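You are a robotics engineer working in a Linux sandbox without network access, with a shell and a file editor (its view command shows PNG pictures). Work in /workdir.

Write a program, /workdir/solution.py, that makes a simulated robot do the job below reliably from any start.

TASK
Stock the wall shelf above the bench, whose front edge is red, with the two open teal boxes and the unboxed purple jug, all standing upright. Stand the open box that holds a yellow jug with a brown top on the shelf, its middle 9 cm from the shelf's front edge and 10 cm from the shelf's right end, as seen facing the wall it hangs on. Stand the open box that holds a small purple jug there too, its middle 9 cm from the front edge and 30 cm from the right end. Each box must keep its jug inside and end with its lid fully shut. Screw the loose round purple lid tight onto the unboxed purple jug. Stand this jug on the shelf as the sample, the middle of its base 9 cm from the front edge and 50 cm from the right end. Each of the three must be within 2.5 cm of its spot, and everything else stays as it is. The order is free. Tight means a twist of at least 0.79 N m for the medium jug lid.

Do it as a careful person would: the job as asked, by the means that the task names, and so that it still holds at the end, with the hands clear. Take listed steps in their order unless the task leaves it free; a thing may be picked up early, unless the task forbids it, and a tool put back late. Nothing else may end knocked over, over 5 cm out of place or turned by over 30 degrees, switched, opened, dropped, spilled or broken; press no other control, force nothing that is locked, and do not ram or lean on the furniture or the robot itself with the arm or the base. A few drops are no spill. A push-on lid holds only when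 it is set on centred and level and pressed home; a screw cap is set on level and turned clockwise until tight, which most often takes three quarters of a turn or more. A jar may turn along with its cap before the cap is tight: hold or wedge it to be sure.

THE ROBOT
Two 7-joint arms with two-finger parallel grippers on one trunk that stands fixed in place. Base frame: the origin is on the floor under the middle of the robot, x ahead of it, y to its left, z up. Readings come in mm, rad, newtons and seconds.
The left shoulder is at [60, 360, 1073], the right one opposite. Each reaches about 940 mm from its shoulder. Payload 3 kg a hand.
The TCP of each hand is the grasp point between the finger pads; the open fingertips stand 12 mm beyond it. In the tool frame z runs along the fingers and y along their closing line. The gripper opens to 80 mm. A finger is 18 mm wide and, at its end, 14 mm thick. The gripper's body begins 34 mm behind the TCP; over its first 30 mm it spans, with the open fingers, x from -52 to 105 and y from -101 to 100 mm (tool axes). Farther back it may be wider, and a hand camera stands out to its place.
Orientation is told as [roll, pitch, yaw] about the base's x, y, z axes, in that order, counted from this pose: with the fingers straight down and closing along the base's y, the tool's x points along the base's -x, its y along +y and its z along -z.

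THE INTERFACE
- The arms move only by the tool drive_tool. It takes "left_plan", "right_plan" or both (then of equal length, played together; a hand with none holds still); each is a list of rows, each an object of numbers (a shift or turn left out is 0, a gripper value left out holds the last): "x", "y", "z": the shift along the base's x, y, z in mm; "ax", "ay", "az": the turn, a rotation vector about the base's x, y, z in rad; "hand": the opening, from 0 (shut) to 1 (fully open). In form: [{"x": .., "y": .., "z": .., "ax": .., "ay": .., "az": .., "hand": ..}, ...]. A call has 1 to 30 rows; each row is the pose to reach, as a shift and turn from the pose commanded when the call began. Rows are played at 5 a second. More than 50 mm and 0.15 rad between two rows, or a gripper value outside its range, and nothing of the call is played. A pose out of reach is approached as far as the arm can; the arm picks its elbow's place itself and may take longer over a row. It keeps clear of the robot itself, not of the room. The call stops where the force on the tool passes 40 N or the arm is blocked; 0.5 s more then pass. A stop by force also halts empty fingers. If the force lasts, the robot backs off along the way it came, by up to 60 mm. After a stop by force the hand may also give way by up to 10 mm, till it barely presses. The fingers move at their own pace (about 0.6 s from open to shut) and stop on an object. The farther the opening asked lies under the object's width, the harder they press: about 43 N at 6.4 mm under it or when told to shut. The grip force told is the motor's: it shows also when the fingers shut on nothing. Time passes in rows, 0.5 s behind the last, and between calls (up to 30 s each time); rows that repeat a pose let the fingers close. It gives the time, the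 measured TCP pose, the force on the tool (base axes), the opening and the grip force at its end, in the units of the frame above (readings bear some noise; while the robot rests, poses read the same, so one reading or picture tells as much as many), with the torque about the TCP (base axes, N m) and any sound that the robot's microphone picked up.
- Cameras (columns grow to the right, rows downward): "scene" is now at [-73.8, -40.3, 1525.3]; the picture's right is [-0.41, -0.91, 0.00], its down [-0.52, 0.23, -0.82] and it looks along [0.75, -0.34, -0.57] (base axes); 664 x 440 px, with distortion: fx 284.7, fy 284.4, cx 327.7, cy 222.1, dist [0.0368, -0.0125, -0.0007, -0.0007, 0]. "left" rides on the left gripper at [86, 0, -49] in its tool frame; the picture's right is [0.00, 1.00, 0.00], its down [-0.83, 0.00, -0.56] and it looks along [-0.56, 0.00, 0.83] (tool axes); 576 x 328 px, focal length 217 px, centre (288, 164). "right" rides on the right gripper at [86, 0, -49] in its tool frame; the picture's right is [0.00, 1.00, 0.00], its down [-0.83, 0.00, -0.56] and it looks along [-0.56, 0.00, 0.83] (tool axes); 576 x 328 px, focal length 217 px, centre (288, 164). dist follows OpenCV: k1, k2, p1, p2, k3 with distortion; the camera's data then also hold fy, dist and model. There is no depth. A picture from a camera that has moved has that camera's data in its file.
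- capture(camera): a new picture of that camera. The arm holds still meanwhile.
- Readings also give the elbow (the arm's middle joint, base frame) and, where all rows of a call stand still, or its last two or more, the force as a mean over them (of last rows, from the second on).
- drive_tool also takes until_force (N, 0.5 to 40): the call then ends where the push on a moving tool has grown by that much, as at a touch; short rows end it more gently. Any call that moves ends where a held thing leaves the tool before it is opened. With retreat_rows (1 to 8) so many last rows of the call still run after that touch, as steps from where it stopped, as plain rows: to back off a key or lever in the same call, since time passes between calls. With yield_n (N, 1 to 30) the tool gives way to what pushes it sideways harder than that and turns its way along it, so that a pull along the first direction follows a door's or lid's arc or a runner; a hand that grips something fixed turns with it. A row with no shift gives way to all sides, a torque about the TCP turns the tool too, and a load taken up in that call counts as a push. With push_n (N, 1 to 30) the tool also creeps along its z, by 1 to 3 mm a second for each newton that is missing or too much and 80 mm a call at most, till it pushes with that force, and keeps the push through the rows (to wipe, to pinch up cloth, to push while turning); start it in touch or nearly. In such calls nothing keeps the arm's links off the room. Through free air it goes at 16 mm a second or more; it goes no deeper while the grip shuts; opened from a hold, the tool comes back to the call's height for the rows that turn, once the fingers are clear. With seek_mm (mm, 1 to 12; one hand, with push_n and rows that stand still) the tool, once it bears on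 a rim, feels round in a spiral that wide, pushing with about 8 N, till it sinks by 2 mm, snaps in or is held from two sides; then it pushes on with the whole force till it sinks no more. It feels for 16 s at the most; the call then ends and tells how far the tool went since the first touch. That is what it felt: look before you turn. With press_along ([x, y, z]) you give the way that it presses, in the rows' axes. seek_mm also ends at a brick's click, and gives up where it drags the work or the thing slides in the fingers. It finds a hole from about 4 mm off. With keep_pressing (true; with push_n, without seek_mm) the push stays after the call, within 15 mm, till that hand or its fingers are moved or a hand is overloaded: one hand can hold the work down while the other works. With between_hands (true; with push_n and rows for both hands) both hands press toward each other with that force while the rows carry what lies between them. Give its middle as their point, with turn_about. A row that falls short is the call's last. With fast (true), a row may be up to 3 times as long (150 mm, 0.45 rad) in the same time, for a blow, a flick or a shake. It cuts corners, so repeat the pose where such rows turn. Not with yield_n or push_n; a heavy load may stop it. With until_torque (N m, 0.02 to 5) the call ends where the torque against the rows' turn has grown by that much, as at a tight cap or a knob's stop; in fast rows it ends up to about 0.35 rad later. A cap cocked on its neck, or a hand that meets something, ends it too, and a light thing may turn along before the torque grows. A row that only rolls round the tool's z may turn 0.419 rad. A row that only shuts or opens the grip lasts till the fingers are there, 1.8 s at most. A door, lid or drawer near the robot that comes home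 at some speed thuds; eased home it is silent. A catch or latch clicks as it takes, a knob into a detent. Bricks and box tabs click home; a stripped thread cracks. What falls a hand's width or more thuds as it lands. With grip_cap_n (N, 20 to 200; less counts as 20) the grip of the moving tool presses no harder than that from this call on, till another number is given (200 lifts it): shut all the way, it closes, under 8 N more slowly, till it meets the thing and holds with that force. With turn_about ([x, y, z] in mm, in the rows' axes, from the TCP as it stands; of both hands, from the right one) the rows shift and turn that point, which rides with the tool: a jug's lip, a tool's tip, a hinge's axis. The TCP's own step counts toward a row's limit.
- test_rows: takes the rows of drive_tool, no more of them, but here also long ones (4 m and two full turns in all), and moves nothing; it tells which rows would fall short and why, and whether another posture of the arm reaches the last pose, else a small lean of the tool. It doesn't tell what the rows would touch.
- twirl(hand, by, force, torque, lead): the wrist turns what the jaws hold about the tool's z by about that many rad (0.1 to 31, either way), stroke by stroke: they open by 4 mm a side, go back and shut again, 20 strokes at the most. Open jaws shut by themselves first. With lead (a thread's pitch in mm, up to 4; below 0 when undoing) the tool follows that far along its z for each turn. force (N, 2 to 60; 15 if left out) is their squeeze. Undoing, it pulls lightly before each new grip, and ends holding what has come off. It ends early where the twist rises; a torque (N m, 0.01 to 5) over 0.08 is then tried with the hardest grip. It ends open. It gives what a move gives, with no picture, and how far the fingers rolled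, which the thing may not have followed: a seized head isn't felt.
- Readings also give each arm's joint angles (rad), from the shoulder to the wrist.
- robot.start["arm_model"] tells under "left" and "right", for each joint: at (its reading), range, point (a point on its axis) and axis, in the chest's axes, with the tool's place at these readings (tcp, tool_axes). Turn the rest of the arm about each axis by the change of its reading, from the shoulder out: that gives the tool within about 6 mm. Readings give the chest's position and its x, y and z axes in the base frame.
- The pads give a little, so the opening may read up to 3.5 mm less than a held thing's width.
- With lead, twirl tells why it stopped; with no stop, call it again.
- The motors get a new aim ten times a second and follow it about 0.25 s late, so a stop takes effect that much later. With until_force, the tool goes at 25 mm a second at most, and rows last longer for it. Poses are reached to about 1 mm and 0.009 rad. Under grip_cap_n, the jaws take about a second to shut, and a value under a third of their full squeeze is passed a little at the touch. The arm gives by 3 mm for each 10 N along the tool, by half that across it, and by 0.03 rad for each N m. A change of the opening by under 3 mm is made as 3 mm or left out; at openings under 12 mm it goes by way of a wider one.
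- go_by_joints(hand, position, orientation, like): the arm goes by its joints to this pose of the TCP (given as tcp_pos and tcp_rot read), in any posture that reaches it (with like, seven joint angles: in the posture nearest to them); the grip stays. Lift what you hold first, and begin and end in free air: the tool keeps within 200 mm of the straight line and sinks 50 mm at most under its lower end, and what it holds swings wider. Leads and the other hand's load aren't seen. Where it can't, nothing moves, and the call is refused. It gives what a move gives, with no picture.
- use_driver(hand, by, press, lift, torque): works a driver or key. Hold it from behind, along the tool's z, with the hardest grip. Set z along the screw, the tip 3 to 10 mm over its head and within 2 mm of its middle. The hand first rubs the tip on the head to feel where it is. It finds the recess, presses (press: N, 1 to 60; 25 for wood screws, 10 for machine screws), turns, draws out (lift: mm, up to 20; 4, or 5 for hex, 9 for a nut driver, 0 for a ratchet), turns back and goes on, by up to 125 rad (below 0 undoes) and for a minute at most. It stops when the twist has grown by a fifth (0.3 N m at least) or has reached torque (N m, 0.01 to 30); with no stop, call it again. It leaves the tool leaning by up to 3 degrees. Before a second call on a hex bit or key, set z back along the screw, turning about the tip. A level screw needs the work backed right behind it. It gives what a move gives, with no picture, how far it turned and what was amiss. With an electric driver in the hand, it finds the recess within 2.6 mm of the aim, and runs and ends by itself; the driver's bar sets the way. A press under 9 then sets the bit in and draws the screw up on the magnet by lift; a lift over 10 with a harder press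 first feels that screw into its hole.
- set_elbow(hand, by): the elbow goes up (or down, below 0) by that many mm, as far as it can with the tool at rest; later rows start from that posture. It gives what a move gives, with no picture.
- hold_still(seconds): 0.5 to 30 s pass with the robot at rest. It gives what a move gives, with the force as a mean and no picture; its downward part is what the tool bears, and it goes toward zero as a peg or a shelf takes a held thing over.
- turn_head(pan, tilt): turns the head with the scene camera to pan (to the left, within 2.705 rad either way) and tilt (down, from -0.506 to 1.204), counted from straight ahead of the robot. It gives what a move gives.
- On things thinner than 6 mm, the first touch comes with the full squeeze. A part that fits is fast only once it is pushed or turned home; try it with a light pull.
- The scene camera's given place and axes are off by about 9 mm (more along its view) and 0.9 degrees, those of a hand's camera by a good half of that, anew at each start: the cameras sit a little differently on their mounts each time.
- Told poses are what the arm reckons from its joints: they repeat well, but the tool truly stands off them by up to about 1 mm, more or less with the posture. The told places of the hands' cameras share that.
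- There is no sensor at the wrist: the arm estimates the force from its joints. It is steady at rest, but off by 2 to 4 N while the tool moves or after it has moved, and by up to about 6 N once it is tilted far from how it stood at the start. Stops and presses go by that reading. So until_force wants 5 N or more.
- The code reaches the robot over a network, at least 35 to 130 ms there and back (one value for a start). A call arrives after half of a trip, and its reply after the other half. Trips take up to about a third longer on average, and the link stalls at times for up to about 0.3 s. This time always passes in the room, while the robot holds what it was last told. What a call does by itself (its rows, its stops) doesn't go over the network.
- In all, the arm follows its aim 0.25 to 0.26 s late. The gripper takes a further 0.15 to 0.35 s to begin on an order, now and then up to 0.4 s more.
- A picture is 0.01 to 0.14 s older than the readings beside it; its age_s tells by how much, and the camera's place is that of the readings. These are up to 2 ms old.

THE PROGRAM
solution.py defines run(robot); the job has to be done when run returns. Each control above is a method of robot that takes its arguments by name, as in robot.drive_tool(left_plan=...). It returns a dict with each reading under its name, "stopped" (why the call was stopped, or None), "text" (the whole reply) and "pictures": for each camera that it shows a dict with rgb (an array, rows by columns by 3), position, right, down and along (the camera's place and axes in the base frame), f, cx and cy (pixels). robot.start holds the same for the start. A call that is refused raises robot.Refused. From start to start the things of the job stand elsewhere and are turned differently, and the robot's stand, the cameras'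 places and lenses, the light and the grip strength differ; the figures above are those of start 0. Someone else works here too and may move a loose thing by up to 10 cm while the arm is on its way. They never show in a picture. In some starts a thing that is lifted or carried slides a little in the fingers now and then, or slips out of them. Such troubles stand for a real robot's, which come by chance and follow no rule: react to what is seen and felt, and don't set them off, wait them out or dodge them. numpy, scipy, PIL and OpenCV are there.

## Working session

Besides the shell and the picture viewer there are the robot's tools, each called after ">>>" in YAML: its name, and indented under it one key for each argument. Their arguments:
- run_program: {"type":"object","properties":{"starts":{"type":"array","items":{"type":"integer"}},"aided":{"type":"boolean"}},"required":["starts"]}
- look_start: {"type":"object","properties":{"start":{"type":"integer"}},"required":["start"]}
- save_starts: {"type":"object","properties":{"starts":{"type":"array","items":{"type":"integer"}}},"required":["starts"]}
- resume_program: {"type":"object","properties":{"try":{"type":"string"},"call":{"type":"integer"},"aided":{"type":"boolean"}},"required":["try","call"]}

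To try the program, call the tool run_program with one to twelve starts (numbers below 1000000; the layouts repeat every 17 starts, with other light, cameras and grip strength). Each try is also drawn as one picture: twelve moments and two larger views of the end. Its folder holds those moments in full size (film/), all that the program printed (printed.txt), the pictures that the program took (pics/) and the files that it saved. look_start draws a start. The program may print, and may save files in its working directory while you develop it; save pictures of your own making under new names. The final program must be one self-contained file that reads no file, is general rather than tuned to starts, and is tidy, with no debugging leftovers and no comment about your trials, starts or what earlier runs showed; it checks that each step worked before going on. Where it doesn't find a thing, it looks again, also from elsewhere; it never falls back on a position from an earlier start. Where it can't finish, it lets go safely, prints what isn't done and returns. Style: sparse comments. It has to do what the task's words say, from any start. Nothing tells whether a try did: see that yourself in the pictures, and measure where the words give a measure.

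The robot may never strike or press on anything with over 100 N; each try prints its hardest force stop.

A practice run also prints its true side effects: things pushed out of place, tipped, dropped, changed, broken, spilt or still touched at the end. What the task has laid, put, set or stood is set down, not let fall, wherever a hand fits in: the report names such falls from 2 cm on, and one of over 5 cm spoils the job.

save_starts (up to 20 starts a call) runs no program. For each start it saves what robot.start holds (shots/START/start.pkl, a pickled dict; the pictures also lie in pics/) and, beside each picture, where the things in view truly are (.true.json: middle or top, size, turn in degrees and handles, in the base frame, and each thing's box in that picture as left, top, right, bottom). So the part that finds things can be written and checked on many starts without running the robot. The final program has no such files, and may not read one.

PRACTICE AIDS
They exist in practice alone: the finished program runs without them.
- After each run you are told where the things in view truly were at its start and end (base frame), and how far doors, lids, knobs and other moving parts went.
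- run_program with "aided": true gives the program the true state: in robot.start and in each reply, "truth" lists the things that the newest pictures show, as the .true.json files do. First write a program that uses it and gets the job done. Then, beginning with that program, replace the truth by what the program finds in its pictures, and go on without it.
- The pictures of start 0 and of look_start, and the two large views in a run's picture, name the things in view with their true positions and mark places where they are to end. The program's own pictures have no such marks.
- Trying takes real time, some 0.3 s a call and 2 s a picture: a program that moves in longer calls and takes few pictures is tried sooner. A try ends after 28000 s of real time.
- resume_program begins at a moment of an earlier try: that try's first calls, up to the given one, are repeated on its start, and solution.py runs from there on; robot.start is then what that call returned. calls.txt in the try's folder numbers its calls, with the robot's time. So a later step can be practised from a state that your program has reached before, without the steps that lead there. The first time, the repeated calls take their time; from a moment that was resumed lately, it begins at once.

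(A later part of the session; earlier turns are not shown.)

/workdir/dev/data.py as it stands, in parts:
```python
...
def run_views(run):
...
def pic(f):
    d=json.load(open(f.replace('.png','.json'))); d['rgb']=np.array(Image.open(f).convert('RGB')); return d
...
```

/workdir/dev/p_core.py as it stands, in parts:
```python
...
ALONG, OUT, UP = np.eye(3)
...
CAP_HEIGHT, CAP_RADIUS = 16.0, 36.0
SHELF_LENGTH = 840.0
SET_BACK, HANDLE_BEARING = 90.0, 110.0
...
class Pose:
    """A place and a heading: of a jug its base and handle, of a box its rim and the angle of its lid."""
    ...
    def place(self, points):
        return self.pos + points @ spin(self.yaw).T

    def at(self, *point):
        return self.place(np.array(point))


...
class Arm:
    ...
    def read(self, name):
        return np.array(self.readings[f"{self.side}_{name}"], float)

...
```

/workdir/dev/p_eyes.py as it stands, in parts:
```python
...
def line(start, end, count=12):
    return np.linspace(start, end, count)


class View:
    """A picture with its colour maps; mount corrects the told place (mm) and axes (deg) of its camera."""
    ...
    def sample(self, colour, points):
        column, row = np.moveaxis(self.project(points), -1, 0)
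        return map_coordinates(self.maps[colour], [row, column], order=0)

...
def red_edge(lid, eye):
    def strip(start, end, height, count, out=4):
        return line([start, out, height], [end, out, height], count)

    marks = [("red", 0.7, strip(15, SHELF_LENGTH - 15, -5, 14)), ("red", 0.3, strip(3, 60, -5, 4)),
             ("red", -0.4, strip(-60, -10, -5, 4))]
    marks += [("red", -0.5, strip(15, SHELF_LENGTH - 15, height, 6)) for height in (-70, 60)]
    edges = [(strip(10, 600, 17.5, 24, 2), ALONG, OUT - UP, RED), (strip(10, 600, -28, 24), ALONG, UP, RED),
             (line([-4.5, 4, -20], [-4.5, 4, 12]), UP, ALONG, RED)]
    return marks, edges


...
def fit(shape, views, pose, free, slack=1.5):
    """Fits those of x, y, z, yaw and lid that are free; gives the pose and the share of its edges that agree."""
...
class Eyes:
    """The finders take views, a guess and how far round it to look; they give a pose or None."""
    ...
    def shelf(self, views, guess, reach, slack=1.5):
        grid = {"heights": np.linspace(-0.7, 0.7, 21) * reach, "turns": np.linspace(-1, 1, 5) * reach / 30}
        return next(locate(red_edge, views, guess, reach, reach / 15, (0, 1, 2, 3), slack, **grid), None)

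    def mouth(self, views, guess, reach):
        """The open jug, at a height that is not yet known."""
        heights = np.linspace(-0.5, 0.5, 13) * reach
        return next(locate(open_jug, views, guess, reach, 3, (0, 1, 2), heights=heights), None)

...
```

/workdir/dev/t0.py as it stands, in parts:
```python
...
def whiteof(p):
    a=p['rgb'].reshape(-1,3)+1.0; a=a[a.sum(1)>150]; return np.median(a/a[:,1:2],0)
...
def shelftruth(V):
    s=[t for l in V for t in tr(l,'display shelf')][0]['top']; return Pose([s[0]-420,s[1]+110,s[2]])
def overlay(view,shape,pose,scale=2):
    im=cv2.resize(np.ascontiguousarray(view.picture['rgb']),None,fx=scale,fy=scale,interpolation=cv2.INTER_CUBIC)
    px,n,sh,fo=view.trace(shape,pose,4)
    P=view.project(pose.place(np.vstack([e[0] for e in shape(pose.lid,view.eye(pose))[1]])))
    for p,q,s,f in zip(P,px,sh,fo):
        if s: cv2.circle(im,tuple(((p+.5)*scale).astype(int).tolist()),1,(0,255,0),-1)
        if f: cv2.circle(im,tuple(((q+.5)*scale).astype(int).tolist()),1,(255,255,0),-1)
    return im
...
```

```bash
cd /workdir; cat dev/p_dev.py dev/p_truth.py dev/ev.py dev/t0.py dev/data.py; ls runs | tail -20; ls runs/016_start0 runs/016_start0/pics | head -60
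```

```text
def _wrap(name):
    f = getattr(Eyes, name)
    def g(self, *a, **k):
        o = f(self, *a, **k)
        who = '>'.join([x.name for x in traceback.extract_stack() if x.filename.endswith('solution.py')][2:-1])
        json.dump(dict(find=name, who=who, t=self.arm.readings['time_s'], out=o and [*o.pos, float(o.yaw), float(o.lid), o.capped], mount=self.mounts['right'].tolist(), n=len(LOG)), _findfile); _findfile.write('\n'); _findfile.flush()
        if not o and '>g>jug' not in who: print('   unseen', self.arm.readings['time_s'], name, who)
        return o
    setattr(Eyes, name, g)
_findfile = open('finds.jsonl', 'w')
for _n in ('calibrate', 'shelf', 'mouth', 'cap', 'jug', 'box'): _wrap(_n)


import json, sys, traceback
LOG = []
_call = Arm.call
def _logged(self, name, **k):
    o = _call(self, name, **k)
    rd = self.readings
    ex = [l for l in o['text'].split('\n') if not l.startswith(('left', 'right', 'chest', 'head', 'time', 'taken', 'stops so'))]
    who = '>'.join([f.name for f in traceback.extract_stack() if f.filename.endswith('solution.py')][1:-1])
    if ex and not all('as much as was asked' in e or 'torque grew' in e or 'heard: thud'==e and 'shut_lid' in who for e in ex): print('   !', rd['time_s'], who, [e[:110] for e in ex])
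    LOG.append(dict(name=name, who=who, t=rd['time_s'], truth=rd.get('truth') if name == 'capture' else None, camera=k.get('camera'),
                    **{n: rd[n] for n in rd if n.startswith(('right_', 'left_'))}))
    json.dump(LOG[-1], _logfile); _logfile.write('\n'); _logfile.flush()
    return o
_logfile = open('log.jsonl', 'w')
Arm.call = _logged
"""vision errors of aided runs"""
from t0 import *
import sys,collections
R=collections.defaultdict(list)
np.set_printoptions(linewidth=250,suppress=True)
for r in sys.argv[1:]:
    L=[json.loads(l) for l in open(r+'/log.jsonl')]; F=[json.loads(l) for l in open(r+'/finds.jsonl')]
    V=[l for l in L if l['name']=='capture']
    for f in F:
        if not f['out'] or '>g>jug' in f['who']: continue
        l=[l for l in L[:f['n']] if l['name']=='capture'][-1]; o=np.array(f['out'][:5],float); k=f['find']
        if k in('calibrate','jug','mouth'): T=jugtruth(l)
        elif k=='cap': T=captruth(l)
        elif k=='shelf': T=shelftruth(V)
        else:
            B=boxtruth(l); T=B and min(B,key=lambda b:apart(b.pos,o[:3]))
        if not T: continue
        e=np.r_[o[:3]-T.pos,wrap(o[3]-T.yaw)*(k!='mouth'),o[4]-(T.lid if T.lid is not None else o[4])]
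        key=k+' '+'>'.join(f['who'].split('>')[1:3])+' capped'*f['out'][5]+' shut'*(k=='box' and o[4]<30)
        R[key].append(e)
for k,v in R.items():
    v=np.array(v); print('%-44s n%3d mean'%(k,len(v)),v.mean(0).round(1),'max',abs(v).max(0).round(1))
from data import *
import pickle,time
exec(open('/workdir/dev/p_core.py').read()+open('/workdir/dev/p_eyes.py').read())
def whiteof(p):
    a=p['rgb'].reshape(-1,3)+1.0; a=a[a.sum(1)>150]; return np.median(a/a[:,1:2],0)
def jugtruth(l):
    t=tr(l,'medium vacuum jug')
    if t:
        t=t[0]; J=np.array(t['centre'])-16*heading(t['yaw']); J[2]=t['foot_top_z'][0]; return Pose(J,t['yaw'])
def captruth(l):
    t=tr(l,'medium jug lid')
    if t: return Pose(np.array(t[0]['centre'])+UP*8)
def boxtruth(l):
    out=[]
    for t in tr(l,'small jug box'):
        B=Pose(np.array(t['centre'])+UP*96.5,wrap(t['yaw']+180),None)
        for d in tr(l,'small jug box lid'):
            if np.linalg.norm(np.array(d['centre'])-B.pos)<120: B.lid=d['now']
        out.append(B)
    return out
def shelftruth(V):
    s=[t for l in V for t in tr(l,'display shelf')][0]['top']; return Pose([s[0]-420,s[1]+110,s[2]])
def overlay(view,shape,pose,scale=2):
    im=cv2.resize(np.ascontiguousarray(view.picture['rgb']),None,fx=scale,fy=scale,interpolation=cv2.INTER_CUBIC)
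    px,n,sh,fo=view.trace(shape,pose,4)
    P=view.project(pose.place(np.vstack([e[0] for e in shape(pose.lid,view.eye(pose))[1]])))
    for p,q,s,f in zip(P,px,sh,fo):
        if s: cv2.circle(im,tuple(((p+.5)*scale).astype(int).tolist()),1,(0,255,0),-1)
        if f: cv2.circle(im,tuple(((q+.5)*scale).astype(int).tolist()),1,(255,255,0),-1)
    return im
if __name__=='__main__':
  M={}
  for r in RUNS:
    V=run_views(r); white=whiteof(pic(V[0]['file'])); mount=np.zeros(6)
    L=[l for l in V if l['who']=='survey>look'][:6]+[V[2]]+[l for l in V if 'present_jug' in l['who']][:2]+[l for l in V if l['who'].endswith('pick_cap>look')][:1]
    views=[];traces=[];J=[];s=''
    for l in L:
        j=jugtruth(l)
        if not j: continue
        v=View(pic(l['file']),white,mount)
        for p,sc in candidates(open_jug,[v],Pose(j.pos+[20,-30,0]),90,3,heights=(-24,-12,0,12,24)):
            q,sup=fit(open_jug,[v],p,[0,1,2]); s+=' %.2f/%.2f'%(sc,sup)
            if sup>0.7: views.append(v); traces.append(v.trace(open_jug,q,3)); J.append(j)
            break
    def res(x):
        mount[:]=x[4:]
        return np.concatenate([next(misses(open_jug,[v],[t],Pose(j.pos+x[:3]),x[3])) for v,t,j in zip(views,traces,J)]+[x[4:]/[20,20,20,2,2,2]])
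    x=least_squares(res,np.zeros(10)).x; o=least_squares(res,x,loss='cauchy',f_scale=0.4)
    print(r[-11:],o.x.round(1),'%.2f'%np.median(abs(o.fun)),s); M[r]=o.x
  pickle.dump(M,open('/workdir/dev/mounts.pkl','wb'))
import json,glob,os,numpy as np
from PIL import Image
def run_views(run):
    L=[json.loads(l) for l in open(run+'/log.jsonl')]
    caps=[l for l in L if l['name']=='capture']
    fs=sorted(f for f in glob.glob(run+'/pics/*.png') if not os.path.basename(f).startswith('000'))
    out=[]
    for l,f in zip(caps,fs):
        assert l['camera'] in f,(run,f)
        l['file']=f; out.append(l)
    return out
def pic(f):
    d=json.load(open(f.replace('.png','.json'))); d['rgb']=np.array(Image.open(f).convert('RGB')); return d
RUNS=sorted(glob.glob('/workdir/runs/01[234]_*'))
def tr(l,name): return [t for t in l['truth'] or [] if t['name']==name]
014_start10
014_start11
014_start12
014_start13
014_start14
014_start15
014_start16
014_start17
014_start3
014_start4
015_start0
015_start5
016_start0
016_start1
016_start11
016_start12
016_start3
016_start4
016_start6
016_start7
runs/016_start0:
calls.txt
film
film.png
finds.jsonl
log.jsonl
pics
printed.txt
solution.py

runs/016_start0/pics:
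000_left.json
000_left.png
000_right.json
000_right.png
000_scene.json
000_scene.png
002_right.json
002_right.png
003_scene.json
003_scene.png
006_right.json
006_right.png
009_right.json
009_right.png
012_right.json
012_right.png
016_right.json
016_right.png
018_right.json
018_right.png
022_right.json
022_right.png
026_right.json
026_right.png
031_right.json
031_right.png
033_right.json
033_right.png
035_right.json
035_right.png
036_right.json
036_right.png
038_right.json
038_right.png
043_right.json
043_right.png
060_right.json
060_right.png
065_right.json
065_right.png
076_right.json
076_right.png
081_right.json
081_right.png
085_right.json
085_right.png
096_right.json
096_right.png
105_right.json
```

```bash
cd /workdir/dev; sed -i "s/' shut'\*(k=='box' and o\[4\]<30)/' shut'*bool(k=='box' and o[4]<30)/" ev.py; python3 ev.py ../runs/016_*; for s in 0 1 3 11; do grep '"shelf"' ../runs/016_start$s/finds.jsonl | cut -c1-260; done
```

```text
shelf find_shelf                             n  8 mean [-0.1  3.8  5.6  0.   0. ] max [ 8.2 16.6 29.6  0.7  0. ]
mouth calibrate>search                       n  8 mean [ 34.7  10.2 -36.8   0.    0. ] max [68.  20.6 69.9  0.   0. ]
mouth calibrate                              n 48 mean [ 0.3  3.  -9.6  0.   0. ] max [16.1 15.9 24.9  0.   0. ]
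calibrate calibrate                          n  8 mean [ 0.   0.7 -0.2  0.   0. ] max [1.3 1.7 1.5 0.  0. ]
shelf measure_shelf                          n 16 mean [ 9.4  0.7 -0.1  0.1  0. ] max [24.7  2.1  1.4  0.5  0. ]
box search                                   n 16 mean [-1.6  1.2  0.3 -0.2 -2.4] max [5.7 8.7 1.4 1.5 3.8]
jug present_jug>close_in                     n 18 mean [ 0.3  0.6 -0.1  0.2  0. ] max [1.5 1.7 1.5 2.  0. ]
cap pick_cap>close_in                        n  8 mean [ 0.1  0.4 -0.2  0.   0. ] max [1.3 1.4 1.5 0.  0. ]
jug hold_handle>look_at_jug                  n  8 mean [ 0.4  0.4 -0.2  0.   0. ] max [1.7 1.9 1.5 1.  0. ]
jug hold_handle                              n  8 mean [ 0.4  0.4 -0.2  0.2  0. ] max [1.7 1.9 1.5 1.  0. ]
jug seat_cap>look_at_jug                     n  8 mean [ 0.2  0.3 -0.2  0.6  0. ] max [1.8 1.4 1.5 2.  0. ]
jug screw_cap>regrip_cap capped              n 17 mean [ 0.6 -0.1 -0.1 -0.2  0. ] max [2.2 2.1 1.5 2.  0. ]
jug close_in capped                          n  9 mean [-0.5  0.9 -0.2 -0.3  0. ] max [1.7 2.1 1.5 2.  0. ]
jug  capped                                  n  8 mean [-0.6  1.2 -0.1 -0.6  0. ] max [1.4 3.  1.4 2.  0. ]
box close_in                                 n 39 mean [-1.5  0.6  0.4  0.2 -1.7] max [4.1 2.3 1.4 0.8 4.3]
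box                                          n 16 mean [-2.4  2.6  0.4  2.   1.5] max [4.6 5.8 1.9 2.9 3.2]
box  shut                                    n 16 mean [-0.1  4.7  0.4 -0.9 -2.4] max [1.3 8.1 1.9 1.9 3.3]
{"find": "shelf", "who": "survey>find_shelf", "t": 2.3, "out": [283.17690488166295, -444.0407299042448, 1191.2655203001402, -0.37825211654513197, 0.0, false], "mount": [0.0, 0.0, 0.0, 0.0, 0.0, 0.0], "n": 3}
{"find": "shelf", "who": "survey>measure_shelf", "t": 34.3, "out": [298.16413264148224, -442.9229502912011, 1200.8581454673986, 0.056312761718637264, 0.0, false], "mount": [-2.584754232564706, -5.0349394707610005, -3.95706533825239, 0.19383090280828508, 0.0404
{"find": "shelf", "who": "survey>measure_shelf", "t": 34.3, "out": [298.17882248232587, -442.9315472189326, 1200.8506052177065, 0.05691455718051036, 0.0, false], "mount": [-2.584754232564706, -5.0349394707610005, -3.95706533825239, 0.19383090280828508, 0.04040
{"find": "shelf", "who": "survey>find_shelf", "t": 2.4, "out": [271.0408184049876, -449.5664032536335, 1198.9615334640907, -0.42088630111883346, 0.0, false], "mount": [0.0, 0.0, 0.0, 0.0, 0.0, 0.0], "n": 3}
{"find": "shelf", "who": "survey>measure_shelf", "t": 37.0, "out": [299.7475077221623, -444.7752144149365, 1199.8066477695484, -0.004361007987534829, 0.0, false], "mount": [3.508518616830459, -1.0345721182562109, 9.979046419555923, -0.2454955898513099, -0.0466
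{"find": "shelf", "who": "survey>measure_shelf", "t": 37.0, "out": [299.733930928276, -444.78515714720606, 1199.8047627920628, -0.002782652763733376, 0.0, false], "mount": [3.508518616830459, -1.0345721182562109, 9.979046419555923, -0.2454955898513099, -0.0466
{"find": "shelf", "who": "survey>find_shelf", "t": 3.2, "out": [275.4321863903128, -528.3660373066352, 1212.9542180820877, 0.0536375573841342, 0.0, false], "mount": [0.0, 0.0, 0.0, 0.0, 0.0, 0.0], "n": 4}
{"find": "shelf", "who": "survey>measure_shelf", "t": 38.4, "out": [275.9180265057266, -543.7254960398097, 1200.2295540298717, 0.4669619713000174, 0.0, false], "mount": [-8.942888667420679, -1.379276800827221, -3.723949539507575, 0.5446311970260164, 0.07934530
{"find": "shelf", "who": "survey>measure_shelf", "t": 38.4, "out": [275.91650652183637, -543.7294856893551, 1200.2283887503972, 0.4677886972410585, 0.0, false], "mount": [-8.942888667420679, -1.379276800827221, -3.723949539507575, 0.5446311970260164, 0.0793453
{"find": "shelf", "who": "survey>find_shelf", "t": 2.5, "out": [283.09772757980335, -599.0805989803312, 1196.5125132147064, 0.05140493357398565, 0.0, false], "mount": [0.0, 0.0, 0.0, 0.0, 0.0, 0.0], "n": 3}
{"find": "shelf", "who": "survey>measure_shelf", "t": 36.9, "out": [298.4177291884872, -594.4215221502296, 1198.9295735633814, -0.19938536981886806, 0.0, false], "mount": [6.606143491291238, -5.88619794370174, -8.932169172215037, -0.2380200036713823, -0.148169
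{"find": "shelf", "who": "survey>measure_shelf", "t": 36.9, "out": [298.38640091500514, -594.4414323826979, 1198.9229838029853, -0.19715584286529822, 0.0, false], "mount": [6.606143491291238, -5.88619794370174, -8.932169172215037, -0.2380200036713823, -0.14816
```

```bash
cd /workdir/dev; cat > t9.py <<'E'
from t0 import *
import sys
ims=[]
for s in (0,1,11):
    r='/workdir/runs/016_start%d'%s; V=run_views(r); F=[json.loads(l) for l in open(r+'/finds.jsonl')]
    f=[f for f in F if 'measure_shelf' in f['who']][-1]; white=whiteof(pic(V[0]['file']))
    row=[]
    for l in [l for l in V if 'measure_shelf' in l['who']]:
        v=View(pic(l['file']),white,np.array(f['mount']))
        row.append(overlay(v,red_edge,Pose(f['out'][:3],f['out'][3]),1.5))
    ims.append(np.hstack(row))
Image.fromarray(np.vstack(ims)).save('/tmp/o.png')
E
python3 t9.py
```

```text
(no output)
```

View /tmp/o.png

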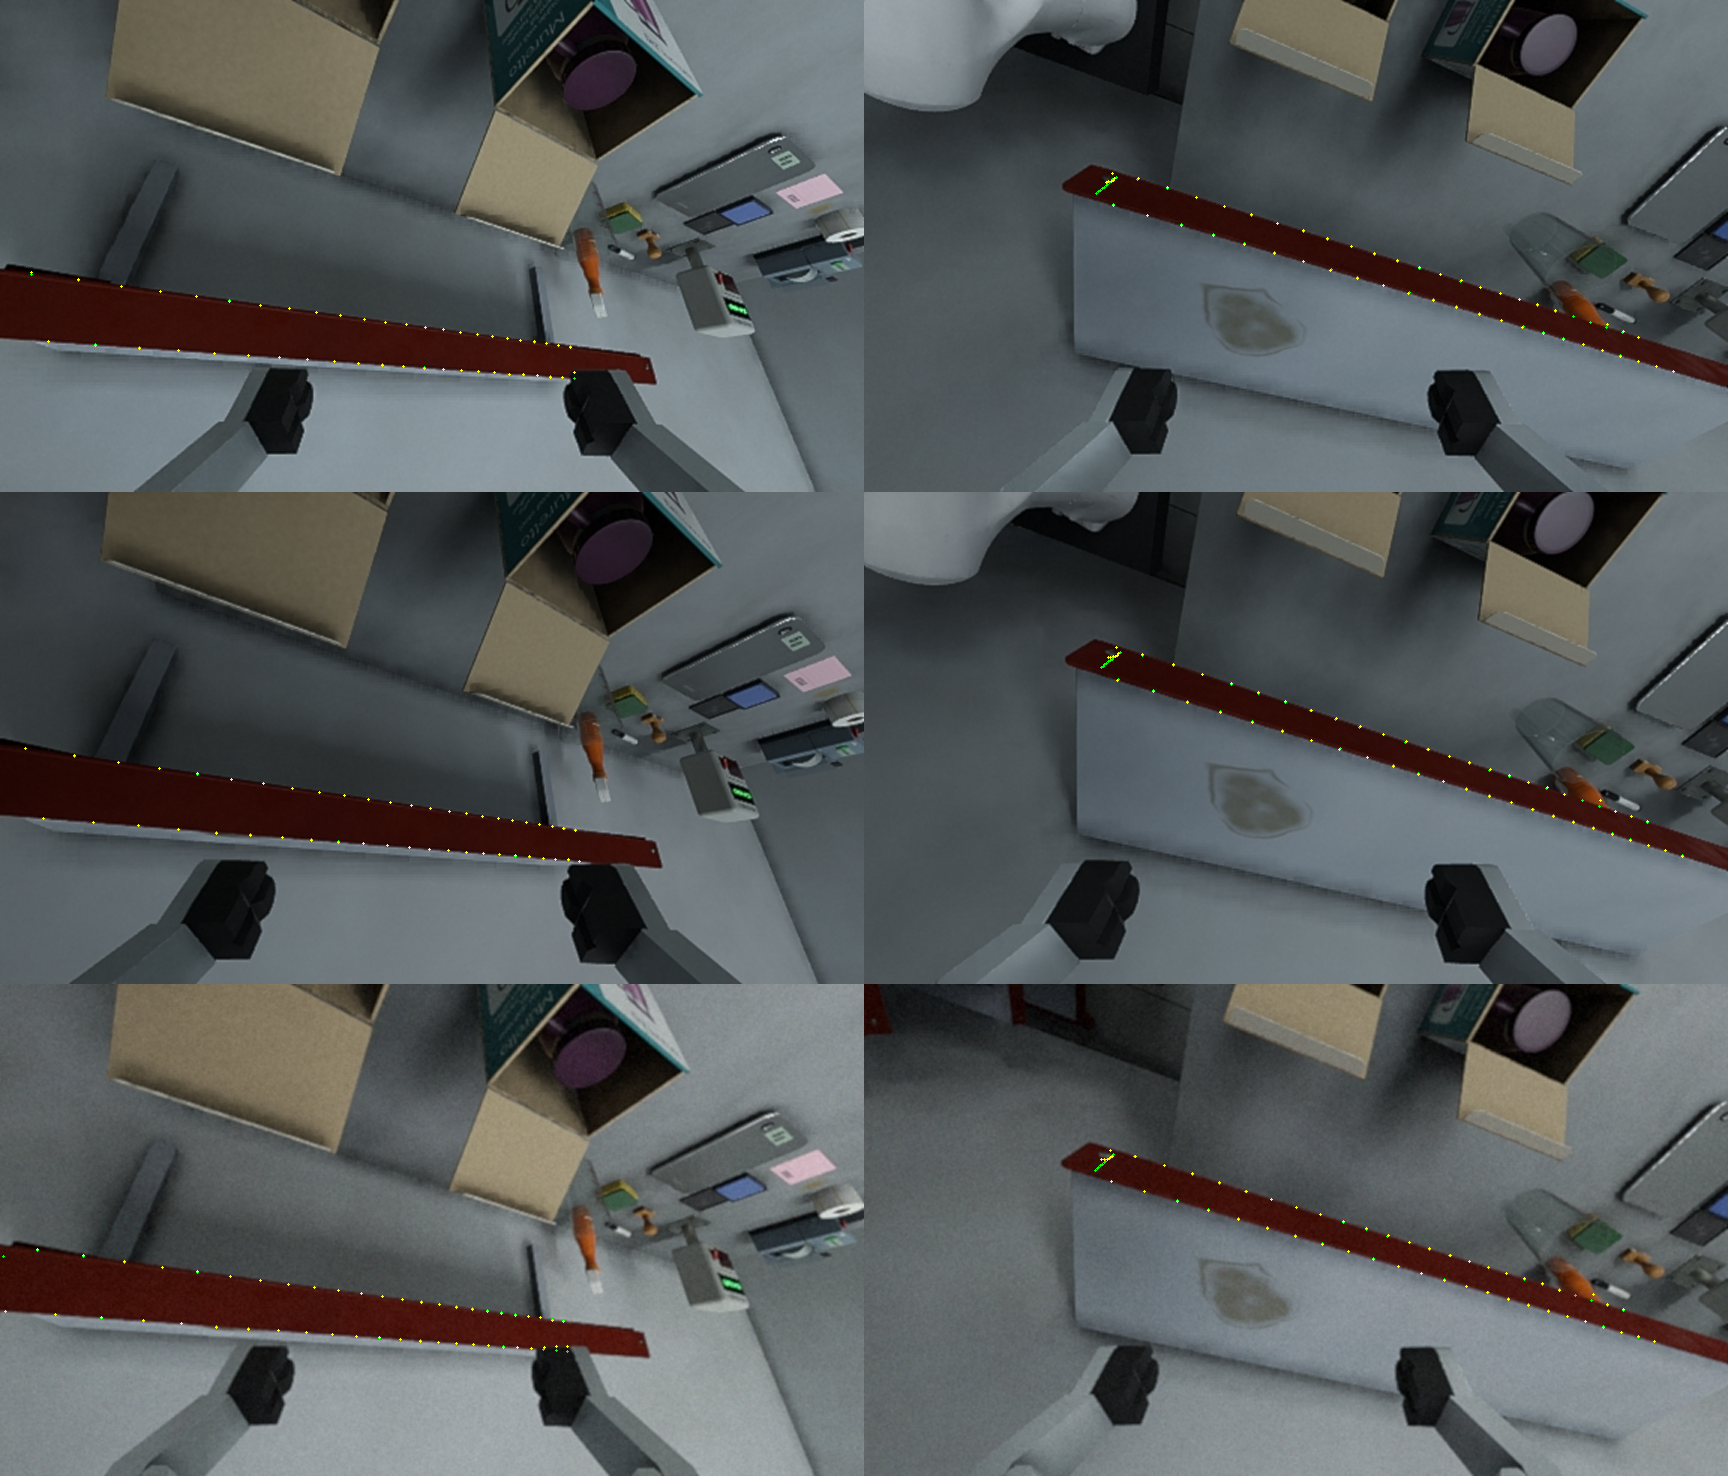

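```bash
cd /workdir/dev; python3 - <<'E'
s=open('p_eyes.py').read()
s=s.replace('''    def mouth(self''','''    def shelf_end(self, view, shelf):
        """The shelf, moved along itself to where the red gives out."""
        alongs = np.arange(-70, 71)
        points = shelf.place(alongs[:, None] * ALONG + np.array([[[0, 4, -20]], [[0, 4, -5]], [[0, 4, 10]]]))
        end = alongs[np.cumsum(0.5 - view.sample("red", points).max(axis=0)).argmax()]
        return Pose(shelf.at(end + OVERHANG, 0, 0), shelf.yaw) if abs(end) < 55 else None

    def mouth(self''')
s=s.replace("line([-4.5, 4, -20], [-4.5, 4, 12])","line([-OVERHANG, 4, -20], [-OVERHANG, 4, 12])")
open('p_eyes.py','w').write(s)
s=open('p_core.py').read()
s=s.replace("SHELF_LENGTH = 840.0","SHELF_LENGTH, OVERHANG = 840.0, 4.5")
open('p_core.py','w').write(s)
E
cat > t10.py <<'E'
from t0 import *
import sys
class A: pass
for r in sorted(glob.glob('/workdir/runs/01[56]_*')):
    V=run_views(r); F=[json.loads(l) for l in open(r+'/finds.jsonl')]
    f=[f for f in F if 'measure_shelf' in f['who']][-1]; white=whiteof(pic(V[0]['file']))
    v=[View(pic(l['file']),white,np.array(f['mount'])) for l in V if 'measure_shelf' in l['who']]
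    e=Eyes(None); T=shelftruth(V)
    o=e.shelf_end(v[-1],Pose(f['out'][:3],f['out'][3]))
    print(r[-12:],(np.array(f['out'][:3])-T.pos).round(1),o and (o.pos-T.pos).round(1), round(f['out'][3],2), (fit(red_edge,v,o,(0,1,2,3))[0].pos-T.pos).round(1))
E
python3 t10.py
```

```text
Traceback (most recent call last):
  File "/workdir/dev/t10.py", line 6, in <module>
    f=[f for f in F if 'measure_shelf' in f['who']][-1]; white=whiteof(pic(V[0]['file']))
      ~~~~~~~~~~~~~~~~~~~~~~~~~~~~~~~~~~~~~~~~~~~~~^^^^
IndexError: list index out of range
```

```bash
cd /workdir; cat runs/016_start11/printed.txt | cut -c1-250; python3 - <<'E'
import json
L=[json.loads(l) for l in open('/workdir/runs/016_start11/log.jsonl')]
for i,l in enumerate(L):
    if 'shelve_box' in l['who'] or 'let_go' in l['who']:
        if l['t']<290: print(i,l['t'],l['name'],l['who'][-40:],l['right_tcp_pos'],l['right_force'],l['right_gripper_width'])
E
```

```text
shelving the purple jug's box: no support was felt
Done.
122 192.1 drive_tool attempt>shelve_box>grip [589.0, -484.9, 1428.7] [-2.5, 1.4, 1.1] 32.2
123 196.2 go_by_joints attempt>shelve_box>close_in>travel>jump [658.4, -341.3, 1201.3] [3.4, 1.2, 1.5] 32.2
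124 196.2 capture attempt>shelve_box>close_in>look [658.4, -341.3, 1201.3] [3.4, 1.2, 1.5] 32.2
125 197.8 go_by_joints attempt>shelve_box>close_in>travel>jump [687.3, -299.7, 1119.2] [0.3, 0.0, -0.4] 32.2
126 198.8 drive_tool pt>shelve_box>close_in>travel>move>drive [686.5, -299.8, 1090.8] [-1.4, -1.6, 0.1] 32.2
127 198.8 capture attempt>shelve_box>close_in>look [686.5, -299.8, 1090.8] [-1.4, -1.6, 0.1] 32.2
128 200.1 drive_tool attempt>shelve_box>take>move>drive [677.8, -299.4, 1030.8] [-0.6, 0.6, 0.2] 32.2
129 202.3 drive_tool attempt>shelve_box>take>drive [685.7, -299.6, 990.9] [0.8, -0.6, -0.6] 32.2
130 204.1 drive_tool attempt>shelve_box>take>grip [685.7, -300.0, 991.0] [0.8, -2.1, -1.0] 2.9
131 205.1 drive_tool attempt>shelve_box>carry>drive [685.4, -299.1, 1007.2] [0.8, -0.4, -6.4] 2.9
132 208.4 drive_tool attempt>shelve_box>carry>drive [686.4, -299.5, 1305.6] [-0.3, -1.3, -5.1] 2.9
133 210.6 drive_tool attempt>shelve_box>carry>drive [606.9, -370.1, 1419.8] [1.4, 1.0, -4.7] 2.9
134 214.7 drive_tool attempt>shelve_box>carry>drive [605.6, -630.4, 1417.0] [1.0, 0.9, -3.0] 2.9
135 215.7 drive_tool attempt>shelve_box>carry>drive [606.7, -631.8, 1398.0] [1.2, -0.5, -4.1] 2.9
136 216.6 drive_tool attempt>shelve_box>touch_down>drive [608.3, -631.6, 1396.4] [1.9, 0.1, -4.9] 2.9
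137 217.6 drive_tool attempt>shelve_box>touch_down>drive [609.4, -631.8, 1394.0] [1.1, -0.8, -4.9] 2.9
138 218.6 drive_tool attempt>shelve_box>touch_down>drive [609.8, -632.3, 1390.8] [1.1, -1.1, -4.3] 2.9
139 219.6 drive_tool attempt>shelve_box>touch_down>drive [610.5, -632.8, 1389.3] [1.1, -1.0, -4.0] 2.9
140 220.5 drive_tool attempt>shelve_box>touch_down>drive [611.9, -633.3, 1386.5] [1.9, -0.2, -3.9] 2.9
141 228.2 drive_tool attempt>let_go>drive [685.6, -299.4, 1186.3] [-0.6, -0.2, -7.3] 2.9
142 230.8 drive_tool attempt>let_go>drive [685.6, -299.7, 1015.8] [-0.3, 0.2, -3.8] 2.9
143 233.2 drive_tool attempt>let_go>touch_down>drive [685.6, -298.8, 991.5] [-1.1, 0.5, -2.3] 2.9
144 234.2 drive_tool attempt>let_go>touch_down>drive [685.6, -299.2, 991.4] [-0.8, 0.0, -3.0] 2.9
145 235.8 drive_tool attempt>let_go>release>grip [685.6, -299.3, 991.4] [-0.1, -0.2, 0.0] 35.7
146 236.8 drive_tool attempt>let_go>drive [675.7, -299.7, 1039.8] [1.2, 0.9, -1.7] 35.7
147 237.9 drive_tool attempt>shelve_box>grip [675.6, -299.4, 1039.9] [0.9, 1.3, -1.7] 31.9
148 239.2 drive_tool pt>shelve_box>close_in>travel>move>drive [675.3, -299.0, 1118.5] [0.3, 0.7, 0.0] 31.9
149 241.0 go_by_joints attempt>shelve_box>close_in>travel>jump [674.4, -328.8, 1123.2] [1.8, 2.4, 0.2] 31.9
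150 242.7 go_by_joints attempt>shelve_box>close_in>travel>jump [657.7, -340.0, 1201.4] [1.2, 0.7, -0.5] 31.9
151 242.7 capture attempt>shelve_box>close_in>look [657.7, -340.0, 1201.4] [1.2, 0.7, -0.5] 31.9
152 244.2 go_by_joints attempt>shelve_box>close_in>travel>jump [686.9, -298.4, 1119.1] [0.8, 2.7, 1.3] 31.9
153 245.0 drive_tool pt>shelve_box>close_in>travel>move>drive [686.1, -298.2, 1091.0] [0.7, -1.1, -0.6] 31.9
154 245.0 capture attempt>shelve_box>close_in>look [686.1, -298.2, 1091.0] [0.7, -1.1, -0.6] 31.9
155 246.4 drive_tool attempt>shelve_box>take>move>drive [678.4, -298.9, 1031.0] [1.6, -1.2, 1.9] 31.9
156 248.6 drive_tool attempt>shelve_box>take>drive [686.5, -299.2, 990.7] [-0.6, 0.4, -0.1] 31.9
157 250.2 drive_tool attempt>shelve_box>take>grip [687.2, -298.6, 991.0] [-0.3, -0.1, 0.0] 2.9
158 251.2 drive_tool attempt>shelve_box>carry>drive [686.7, -298.1, 1005.6] [2.9, 0.1, -5.4] 2.9
159 254.5 drive_tool attempt>shelve_box>carry>drive [686.7, -298.9, 1305.9] [1.7, 0.6, -5.8] 2.9
160 256.7 drive_tool attempt>shelve_box>carry>drive [608.1, -370.6, 1418.9] [2.6, 0.5, -6.3] 2.9
161 260.4 drive_tool attempt>shelve_box>carry>drive [605.5, -630.1, 1418.9] [0.1, 1.1, -2.1] 2.9
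162 261.4 drive_tool attempt>shelve_box>carry>drive [606.5, -630.9, 1397.6] [-1.2, 0.0, -3.6] 2.9
163 263.8 drive_tool attempt>shelve_box>touch_down>drive [605.5, -630.2, 1371.4] [0.2, 1.6, -3.1] 2.9
164 264.9 drive_tool attempt>shelve_box>touch_down>drive [605.8, -629.7, 1371.2] [0.1, 0.8, -3.4] 2.9
165 266.0 drive_tool attempt>shelve_box>carry>drive [606.0, -631.1, 1379.6] [0.2, -0.5, -4.6] 2.9
166 269.4 drive_tool attempt>shelve_box>drive [606.5, -699.4, 1380.1] [0.4, 1.2, -4.3] 2.9
167 271.0 drive_tool attempt>shelve_box>carry>drive [606.8, -630.9, 1380.3] [0.6, 0.0, -4.5] 2.9
168 272.6 drive_tool pt>shelve_box>leave_box>touch_down>drive [606.2, -630.4, 1371.2] [0.5, 0.6, -3.1] 2.9
169 273.7 drive_tool pt>shelve_box>leave_box>touch_down>drive [606.1, -630.0, 1371.2] [1.0, 0.6, -3.4] 2.9
170 275.3 drive_tool ttempt>shelve_box>leave_box>release>grip [605.7, -630.9, 1371.3] [-0.2, 0.7, -0.4] 35.7
171 277.8 drive_tool attempt>shelve_box>leave_box>move>drive [607.1, -509.8, 1432.1] [-0.4, 0.2, 0.6] 35.7
```

```bash
cd /workdir; sed -n 134,144p runs/016_start11/calls.txt | cut -c1-420; sed -n 163,167p runs/016_start11/calls.txt | cut -c1-300; python3 - <<'E'
import json
L=[json.loads(l) for l in open('/workdir/runs/016_start11/log.jsonl')]
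for i in list(range(132,142))+list(range(159,166)):
    l=L[i]; print(i,l['right_joint angles'],l['right_elbow'],l['right_moment'])
E
cd dev; sed -i 's/01\[56\]/016/' t10.py; python3 t10.py
```

```text
134 210.6 s drive_tool
135 214.7 s drive_tool
136 215.7 s drive_tool
137 216.6 s drive_tool
138 217.6 s drive_tool
139 218.6 s drive_tool
140 219.6 s drive_tool
141 220.5 s drive_tool
142 228.2 s drive_tool
143 230.8 s drive_tool
144 233.2 s drive_tool
163 261.4 s drive_tool
164 263.8 s drive_tool
165 264.9 s drive_tool
166 266.0 s drive_tool
167 269.4 s drive_tool
132 [-0.084, 0.147, 0.209, 1.337, -0.051, 1.463, 0.126] [187.0, -352.9, 1373.9] [0.35, -0.04, -0.11]
133 [-0.155, 0.031, 0.143, 1.161, -0.009, 1.747, -0.01] [152.0, -362.9, 1386.0] [-0.05, 0.15, -0.02]
134 [-0.565, 0.511, 0.182, 0.426, -0.009, 2.026, -0.415] [258.0, -468.1, 1308.9] [-0.03, 0.03, -0.07]
135 [-0.522, 0.698, 0.169, 0.117, -0.03, 2.155, -0.415] [296.9, -480.0, 1263.0] [0.26, 0.27, 0.09]
136 [-0.52, 0.7, 0.168, 0.119, -0.031, 2.152, -0.415] [298.1, -480.0, 1262.1] [0.16, 0.27, 0.05]
137 [-0.518, 0.705, 0.166, 0.119, -0.033, 2.154, -0.417] [297.8, -480.0, 1261.1] [0.2, 0.18, -0.04]
138 [-0.517, 0.717, 0.194, 0.101, -0.063, 2.161, -0.417] [301.0, -479.0, 1258.2] [0.22, 0.16, -0.1]
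139 [-0.525, 0.714, 0.257, 0.117, -0.119, 2.159, -0.415] [302.0, -476.0, 1260.1] [0.17, 0.2, -0.14]
140 [-0.529, 0.717, 0.26, 0.117, -0.113, 2.159, -0.412] [302.1, -476.8, 1259.0] [0.02, 0.18, -0.1]
141 [-1.131, 0.34, 1.41, 1.709, -0.414, 1.196, 0.361] [183.9, -432.1, 1366.1] [0.2, -0.09, -0.02]
159 [-0.124, 0.152, 0.26, 1.328, -0.066, 1.468, 0.138] [188.0, -355.1, 1373.0] [0.08, 0.1, -0.09]
160 [-0.202, 0.04, 0.19, 1.152, -0.005, 1.752, -0.014] [155.0, -363.0, 1386.0] [0.12, 0.31, -0.21]
161 [-0.506, 0.489, 0.023, 0.454, 0.087, 2.012, -0.436] [255.1, -466.2, 1313.0] [0.0, 0.1, -0.08]
162 [-0.522, 0.293, 0.037, 0.855, 0.089, 1.815, -0.454] [209.1, -441.9, 1352.1] [0.09, -0.1, 0.08]
163 [-0.518, 0.195, 0.031, 1.077, 0.087, 1.689, -0.466] [184.7, -428.0, 1367.1] [0.01, -0.31, 0.06]
164 [-0.517, 0.195, 0.031, 1.079, 0.086, 1.689, -0.466] [184.7, -428.0, 1367.1] [0.08, -0.11, 0.04]
165 [-0.52, 0.227, 0.03, 1.009, 0.093, 1.73, -0.464] [193.0, -432.8, 1362.2] [0.27, -0.11, 0.04]
s/016_start0 [23.2  2.1  0.9] [-0.3  2.   0.9] 0.06 [0.  2.1 0.9]
s/016_start1 [24.7  0.2 -0.2] [ 0.2  0.2 -0.2] -0.0 [ 1.4  0.3 -0.2]
/016_start11 [23.4  0.6 -1.1] [-0.1  0.6 -1.1] -0.2 [ 0.1  0.6 -1. ]
/016_start12 [-0.6 -0.1 -1.1] [-1.1 -0.1 -1.1] 0.11 [-0.6 -0.  -1.1]
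s/016_start3 [0.9 1.3 0.2] [-0.6  1.3  0.2] 0.47 [1.  1.3 0.2]
s/016_start4 [2.1 0.6 1.4] [1.6 0.6 1.4] 0.1 [2.1 0.6 1.4]
s/016_start6 [ 1.  -0.  -0.7] [-0.5 -0.  -0.7] 0.14 [ 1.  -0.  -0.7]
s/016_start7 [1.  1.  0.1] [0.5 1.  0.1] 0.2 [1.  1.  0.1]
```

```bash
cd /workdir; python3 - <<'E'
import json,glob,numpy as np
for r in sorted(glob.glob('/workdir/runs/01[346]_*')):
    L=[json.loads(l) for l in open(r+'/log.jsonl')]
    o=[]
    for key in ('shelve_jug','shelve_box','shut_lid','screw_cap','present','pick_cap'):
        M=[l for l in L if key in l['who']]
        if not M: continue
        m=min(M,key=lambda l:l['right_joint angles'][3]); o.append('%s %.2f %s'%(key[-6:],m['right_joint angles'][3],np.round(m['right_tcp_pos']).astype(int) if m['right_joint angles'][3]<0.9 else ''))
    print(r[-11:],' | '.join(o))
E
```

```text
/013_start1 ve_jug 1.31  | ve_box 1.17  | ut_lid 1.01  | ew_cap 1.36  | resent 1.40  | ck_cap 1.33 
/013_start3 resent 1.44  | ck_cap 1.60 
/013_start4 resent 1.43  | ck_cap 1.67 
/013_start5 ve_jug 1.28  | ve_box 1.17  | ut_lid 1.03  | ew_cap 1.48  | resent 1.42  | ck_cap 1.44 
/013_start6 ve_jug 1.19  | ve_box 1.04  | ut_lid 1.03  | ew_cap 1.59  | resent 1.11  | ck_cap 1.57 
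/013_start7 ve_jug 1.30  | ve_box 1.18  | ut_lid 1.01  | ew_cap 1.35  | resent 1.38  | ck_cap 1.28 
/013_start8 ve_jug 1.28  | ve_box 1.17  | ut_lid 1.05  | ew_cap 1.50  | resent 1.43  | ck_cap 1.46 
/013_start9 ve_jug 1.20  | ve_box 1.05  | ut_lid 1.04  | ew_cap 1.62  | resent 1.44  | ck_cap 1.59 
014_start10 ve_jug 1.06  | ve_box 1.00  | ut_lid 1.04  | ew_cap 1.71  | resent 1.44  | ck_cap 1.60 
014_start11 ve_jug 0.90 [ 772 -684 1418] | ve_box 0.82 [ 582 -629 1421] | ut_lid 1.00  | ew_cap 1.54  | resent 1.44  | ck_cap 1.67 
014_start12 ve_jug 1.21  | ve_box 1.12  | ut_lid 1.01  | ew_cap 1.46  | resent 1.40  | ck_cap 1.33 
014_start13 ve_jug 0.92  | ve_box 0.82 [ 583 -630 1421] | ut_lid 1.00  | ew_cap 1.76  | resent 1.43  | ck_cap 1.67 
014_start14 ve_jug 1.06  | ve_box 1.01  | ut_lid 1.03  | ew_cap 1.70  | resent 1.44  | ck_cap 1.60 
014_start15 ve_jug 1.07  | ve_box 1.01  | ut_lid 1.01  | ew_cap 1.70  | resent 1.44  | ck_cap 1.58 
014_start16 ve_jug 1.22  | ve_box 1.12  | ut_lid 1.00  | ew_cap 1.43  | resent 1.30  | ck_cap 1.30 
014_start17 ve_jug 1.21  | ve_box 1.12  | ut_lid 1.01  | ew_cap 1.43  | resent 1.30  | ck_cap 1.31 
/014_start3 ve_jug 1.06  | ve_box 1.00  | ut_lid 1.03  | ew_cap 1.70  | resent 1.44  | ck_cap 1.60 
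/014_start4 ve_jug 0.91  | ve_box 0.82 [ 583 -630 1420] | ut_lid 1.00  | ew_cap 1.76  | resent 1.43  | ck_cap 1.68 
/016_start0 ve_jug 1.04  | ve_box 0.84 [ 598 -289 1454] | ut_lid 0.83 [ 598 -289 1455] | ew_cap 1.43  | resent 1.29  | ck_cap 1.29 
/016_start1 ve_jug 1.05  | ve_box 0.79 [ 599 -291 1454] | ut_lid 0.79 [ 599 -292 1454] | ew_cap 1.40  | resent 1.44  | ck_cap 1.28 
016_start11 ve_jug 0.49 [ 795 -685 1416] | ve_box 0.10 [ 610 -632 1391] | ut_lid 0.83 [ 599 -442 1452] | ew_cap 1.80  | resent 1.71  | ck_cap 1.71 
016_start12 ve_jug 1.22  | ve_box 1.04  | ut_lid 1.04  | ew_cap 1.47  | resent 1.43  | ck_cap 1.34 
/016_start3 ve_jug 1.05  | ve_box 1.01  | ut_lid 1.02  | ew_cap 1.72  | resent 1.61  | ck_cap 1.61 
/016_start4 ve_jug 0.90 [ 774 -681 1418] | ve_box 0.77 [ 585 -629 1421] | ut_lid 0.98  | ew_cap 1.76  | resent 1.64  | ck_cap 1.65 
/016_start6 ve_jug 1.06  | ve_box 1.00  | ut_lid 1.03  | ew_cap 1.70  | resent 1.63  | ck_cap 1.62 
/016_start7 ve_jug 1.21  | ve_box 1.00  | ut_lid 1.01  | ew_cap 1.45  | resent 1.37  | ck_cap 1.34 
```

```bash
cd /workdir; python3 - <<'E'
import json,glob,numpy as np,itertools
for r in sorted(glob.glob('/workdir/runs/016_*')):
    L=[json.loads(l) for l in open(r+'/log.jsonl')]
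    o=[]
    for k,g in itertools.groupby(L,key=lambda l:'touch_down' in l['who']):
        g=list(g)
        if k: o.append(g[0]['who'].split('>')[-3][-7:]+' '+'/'.join('%.1f'%l['right_tcp_pos'][2] for l in g))
    print(r[-11:],' | '.join(o))
E
cat dev/turns.py dev/slides.py dev/clr.py | head -120
```

```text
/016_start0 ent_jug 991.5/991.5 | lve_jug 1371.2/1371.1 | lve_box 1373.7/1373.2 | ave_box 1373.1/1373.0 | lve_box 1373.9/1373.9 | ave_box 1373.8/1373.8
/016_start1 ent_jug 991.0/991.0 | lve_jug 1371.5/1371.6 | lve_box 1372.5/1372.4 | ave_box 1372.4/1372.5 | lve_box 1373.3/1373.2 | ave_box 1373.3/1373.4
016_start11 ent_jug 988.7/988.7 | lve_jug 1370.9/1370.7 | lve_box 1396.4/1394.0/1390.8/1389.3/1386.5 | let_go 991.5/991.4 | lve_box 1371.4/1371.2 | ave_box 1371.2/1371.2 | lve_box 1372.2/1371.7 | ave_box 1372.0/1371.9
016_start12 ent_jug 990.7/990.7 | lve_jug 1372.0/1371.9 | lve_box 1373.0/1372.9 | ave_box 1372.8/1372.7 | lve_box 1373.6/1373.5 | ave_box 1373.1/1373.0
/016_start3 ent_jug 991.1/991.1 | lve_jug 1372.2/1372.0 | lve_box 1372.7/1372.6 | ave_box 1372.7/1372.7 | lve_box 1372.9/1372.9 | ave_box 1372.7/1372.8
/016_start4 ent_jug 991.6/991.6 | lve_jug 1372.7/1372.6 | lve_box 1374.5/1373.7 | ave_box 1374.0/1374.1 | lve_box 1373.4/1373.4 | ave_box 1373.6/1373.6
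/016_start6 ent_jug 990.9/990.8 | lve_jug 1372.6/1372.5 | lve_box 1373.4/1373.4 | ave_box 1373.4/1373.4 | lve_box 1372.8/1372.8 | ave_box 1372.7/1372.7
/016_start7 ent_jug 991.8/991.8 | lve_jug 1372.7/1372.7 | lve_box 1373.7/1373.5 | ave_box 1373.3/1373.3 | lve_box 1375.4/1375.3 | ave_box 1375.4/1375.2
import json,sys,numpy as np
for d in sys.argv[1:]:
    L=[json.loads(l) for l in open(d+'/log.jsonl')]; out=[]; r0=None
    for e in L:
        if e['truth'] and any(k in e['who'] for k in ('screw_cap','seat_cap','tighten','shelve_jug')):
            g={t['name']:t for t in e['truth']}
            if 'medium jug lid' in g and 'medium vacuum jug' in g:
                c,j=g['medium jug lid'],g['medium vacuum jug']; r=c['yaw']-j['yaw']; dz=c['centre'][2]+8-j['foot_top_z'][0]
                if dz>190: r0=r; out=[]; continue
                o='%d/%d/j%d'%((r0-r)%360,dz,j['yaw'])
                if not out or out[-1]!=o: out.append(o)
    print(d[5:],*out[:6])
import json,sys,numpy as np
for d in sys.argv[1:]:
    L=[json.loads(l) for l in open(d+'/log.jsonl')]; out=[]; last={}
    for e in L:
        w=e['right_gripper_width']
        if e['truth'] and e['camera']=='right' and (1<w<6 or 58<w<74):
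            name='small jug box' if w<6 else 'medium vacuum jug' if (w<66 or 'shelve_jug' in e['who']) else 'medium jug lid'
            T=[t for t in e['truth'] if t['name']==name]
            if not T: continue
            p=np.array(e['right_tcp_pos']); t=min(T,key=lambda t:np.linalg.norm(t['centre']-p)); r=np.array(t['centre'])-p
            key=(round(np.hypot(*r[:2])/3),round(r[2]/3),t.get('tilt'))
            if last.get(name)!=key: out.append('%s@%d %s t%s'%(name[-3:],e['t'],r.round().astype(int).tolist(),t.get('tilt')))
            last[name]=key
    print(d[5:],' | '.join(out).replace(', ',','))
import json,sys,numpy as np
sys.path.insert(0,'/workdir/dev')
import kin
best={}
for d in sys.argv[1:]:
    L=[json.loads(l) for l in open(d+'/log.jsonl')]
    Y=[t['top'][1]+20 for e in L if e['truth'] for t in e['truth'] if t['name']=='display shelf'][0]
    obs=kin.room(Y); obs.pop('trunk')
    for h in ('right','left'):
        prev=None
        for e in L:
            q=np.array(e[h+'_joint angles'])
            if prev is not None and np.abs(q-prev).max()>0.02:
                for s in ((.25,.5,.75,1) if e['name']=='go_by_joints' else (1,)):
                    for n,v in kin.clear(h,prev+(q-prev)*s,obs).items():
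                        k=(h,n,e['who'].split('>')[0]+'>'+e['who'].split('>')[1])
                        if v[0]<best.get(k,(70,))[0]: best[k]=(round(v[0]),d[5:],e['t'],e['who'][-30:])
                m=np.minimum(q-kin.lim(h)[:,0],kin.lim(h)[:,1]-q); k=(h,'joint%d'%(m.argmin()+1),e['who'].split('>')[0])
                if m.min()<best.get(k,(0.14,))[0]: best[k]=(round(m.min(),2),d[5:],e['t'],e['who'][-30:])
            prev=q
for k in sorted(best): print(*k,*best[k])
```

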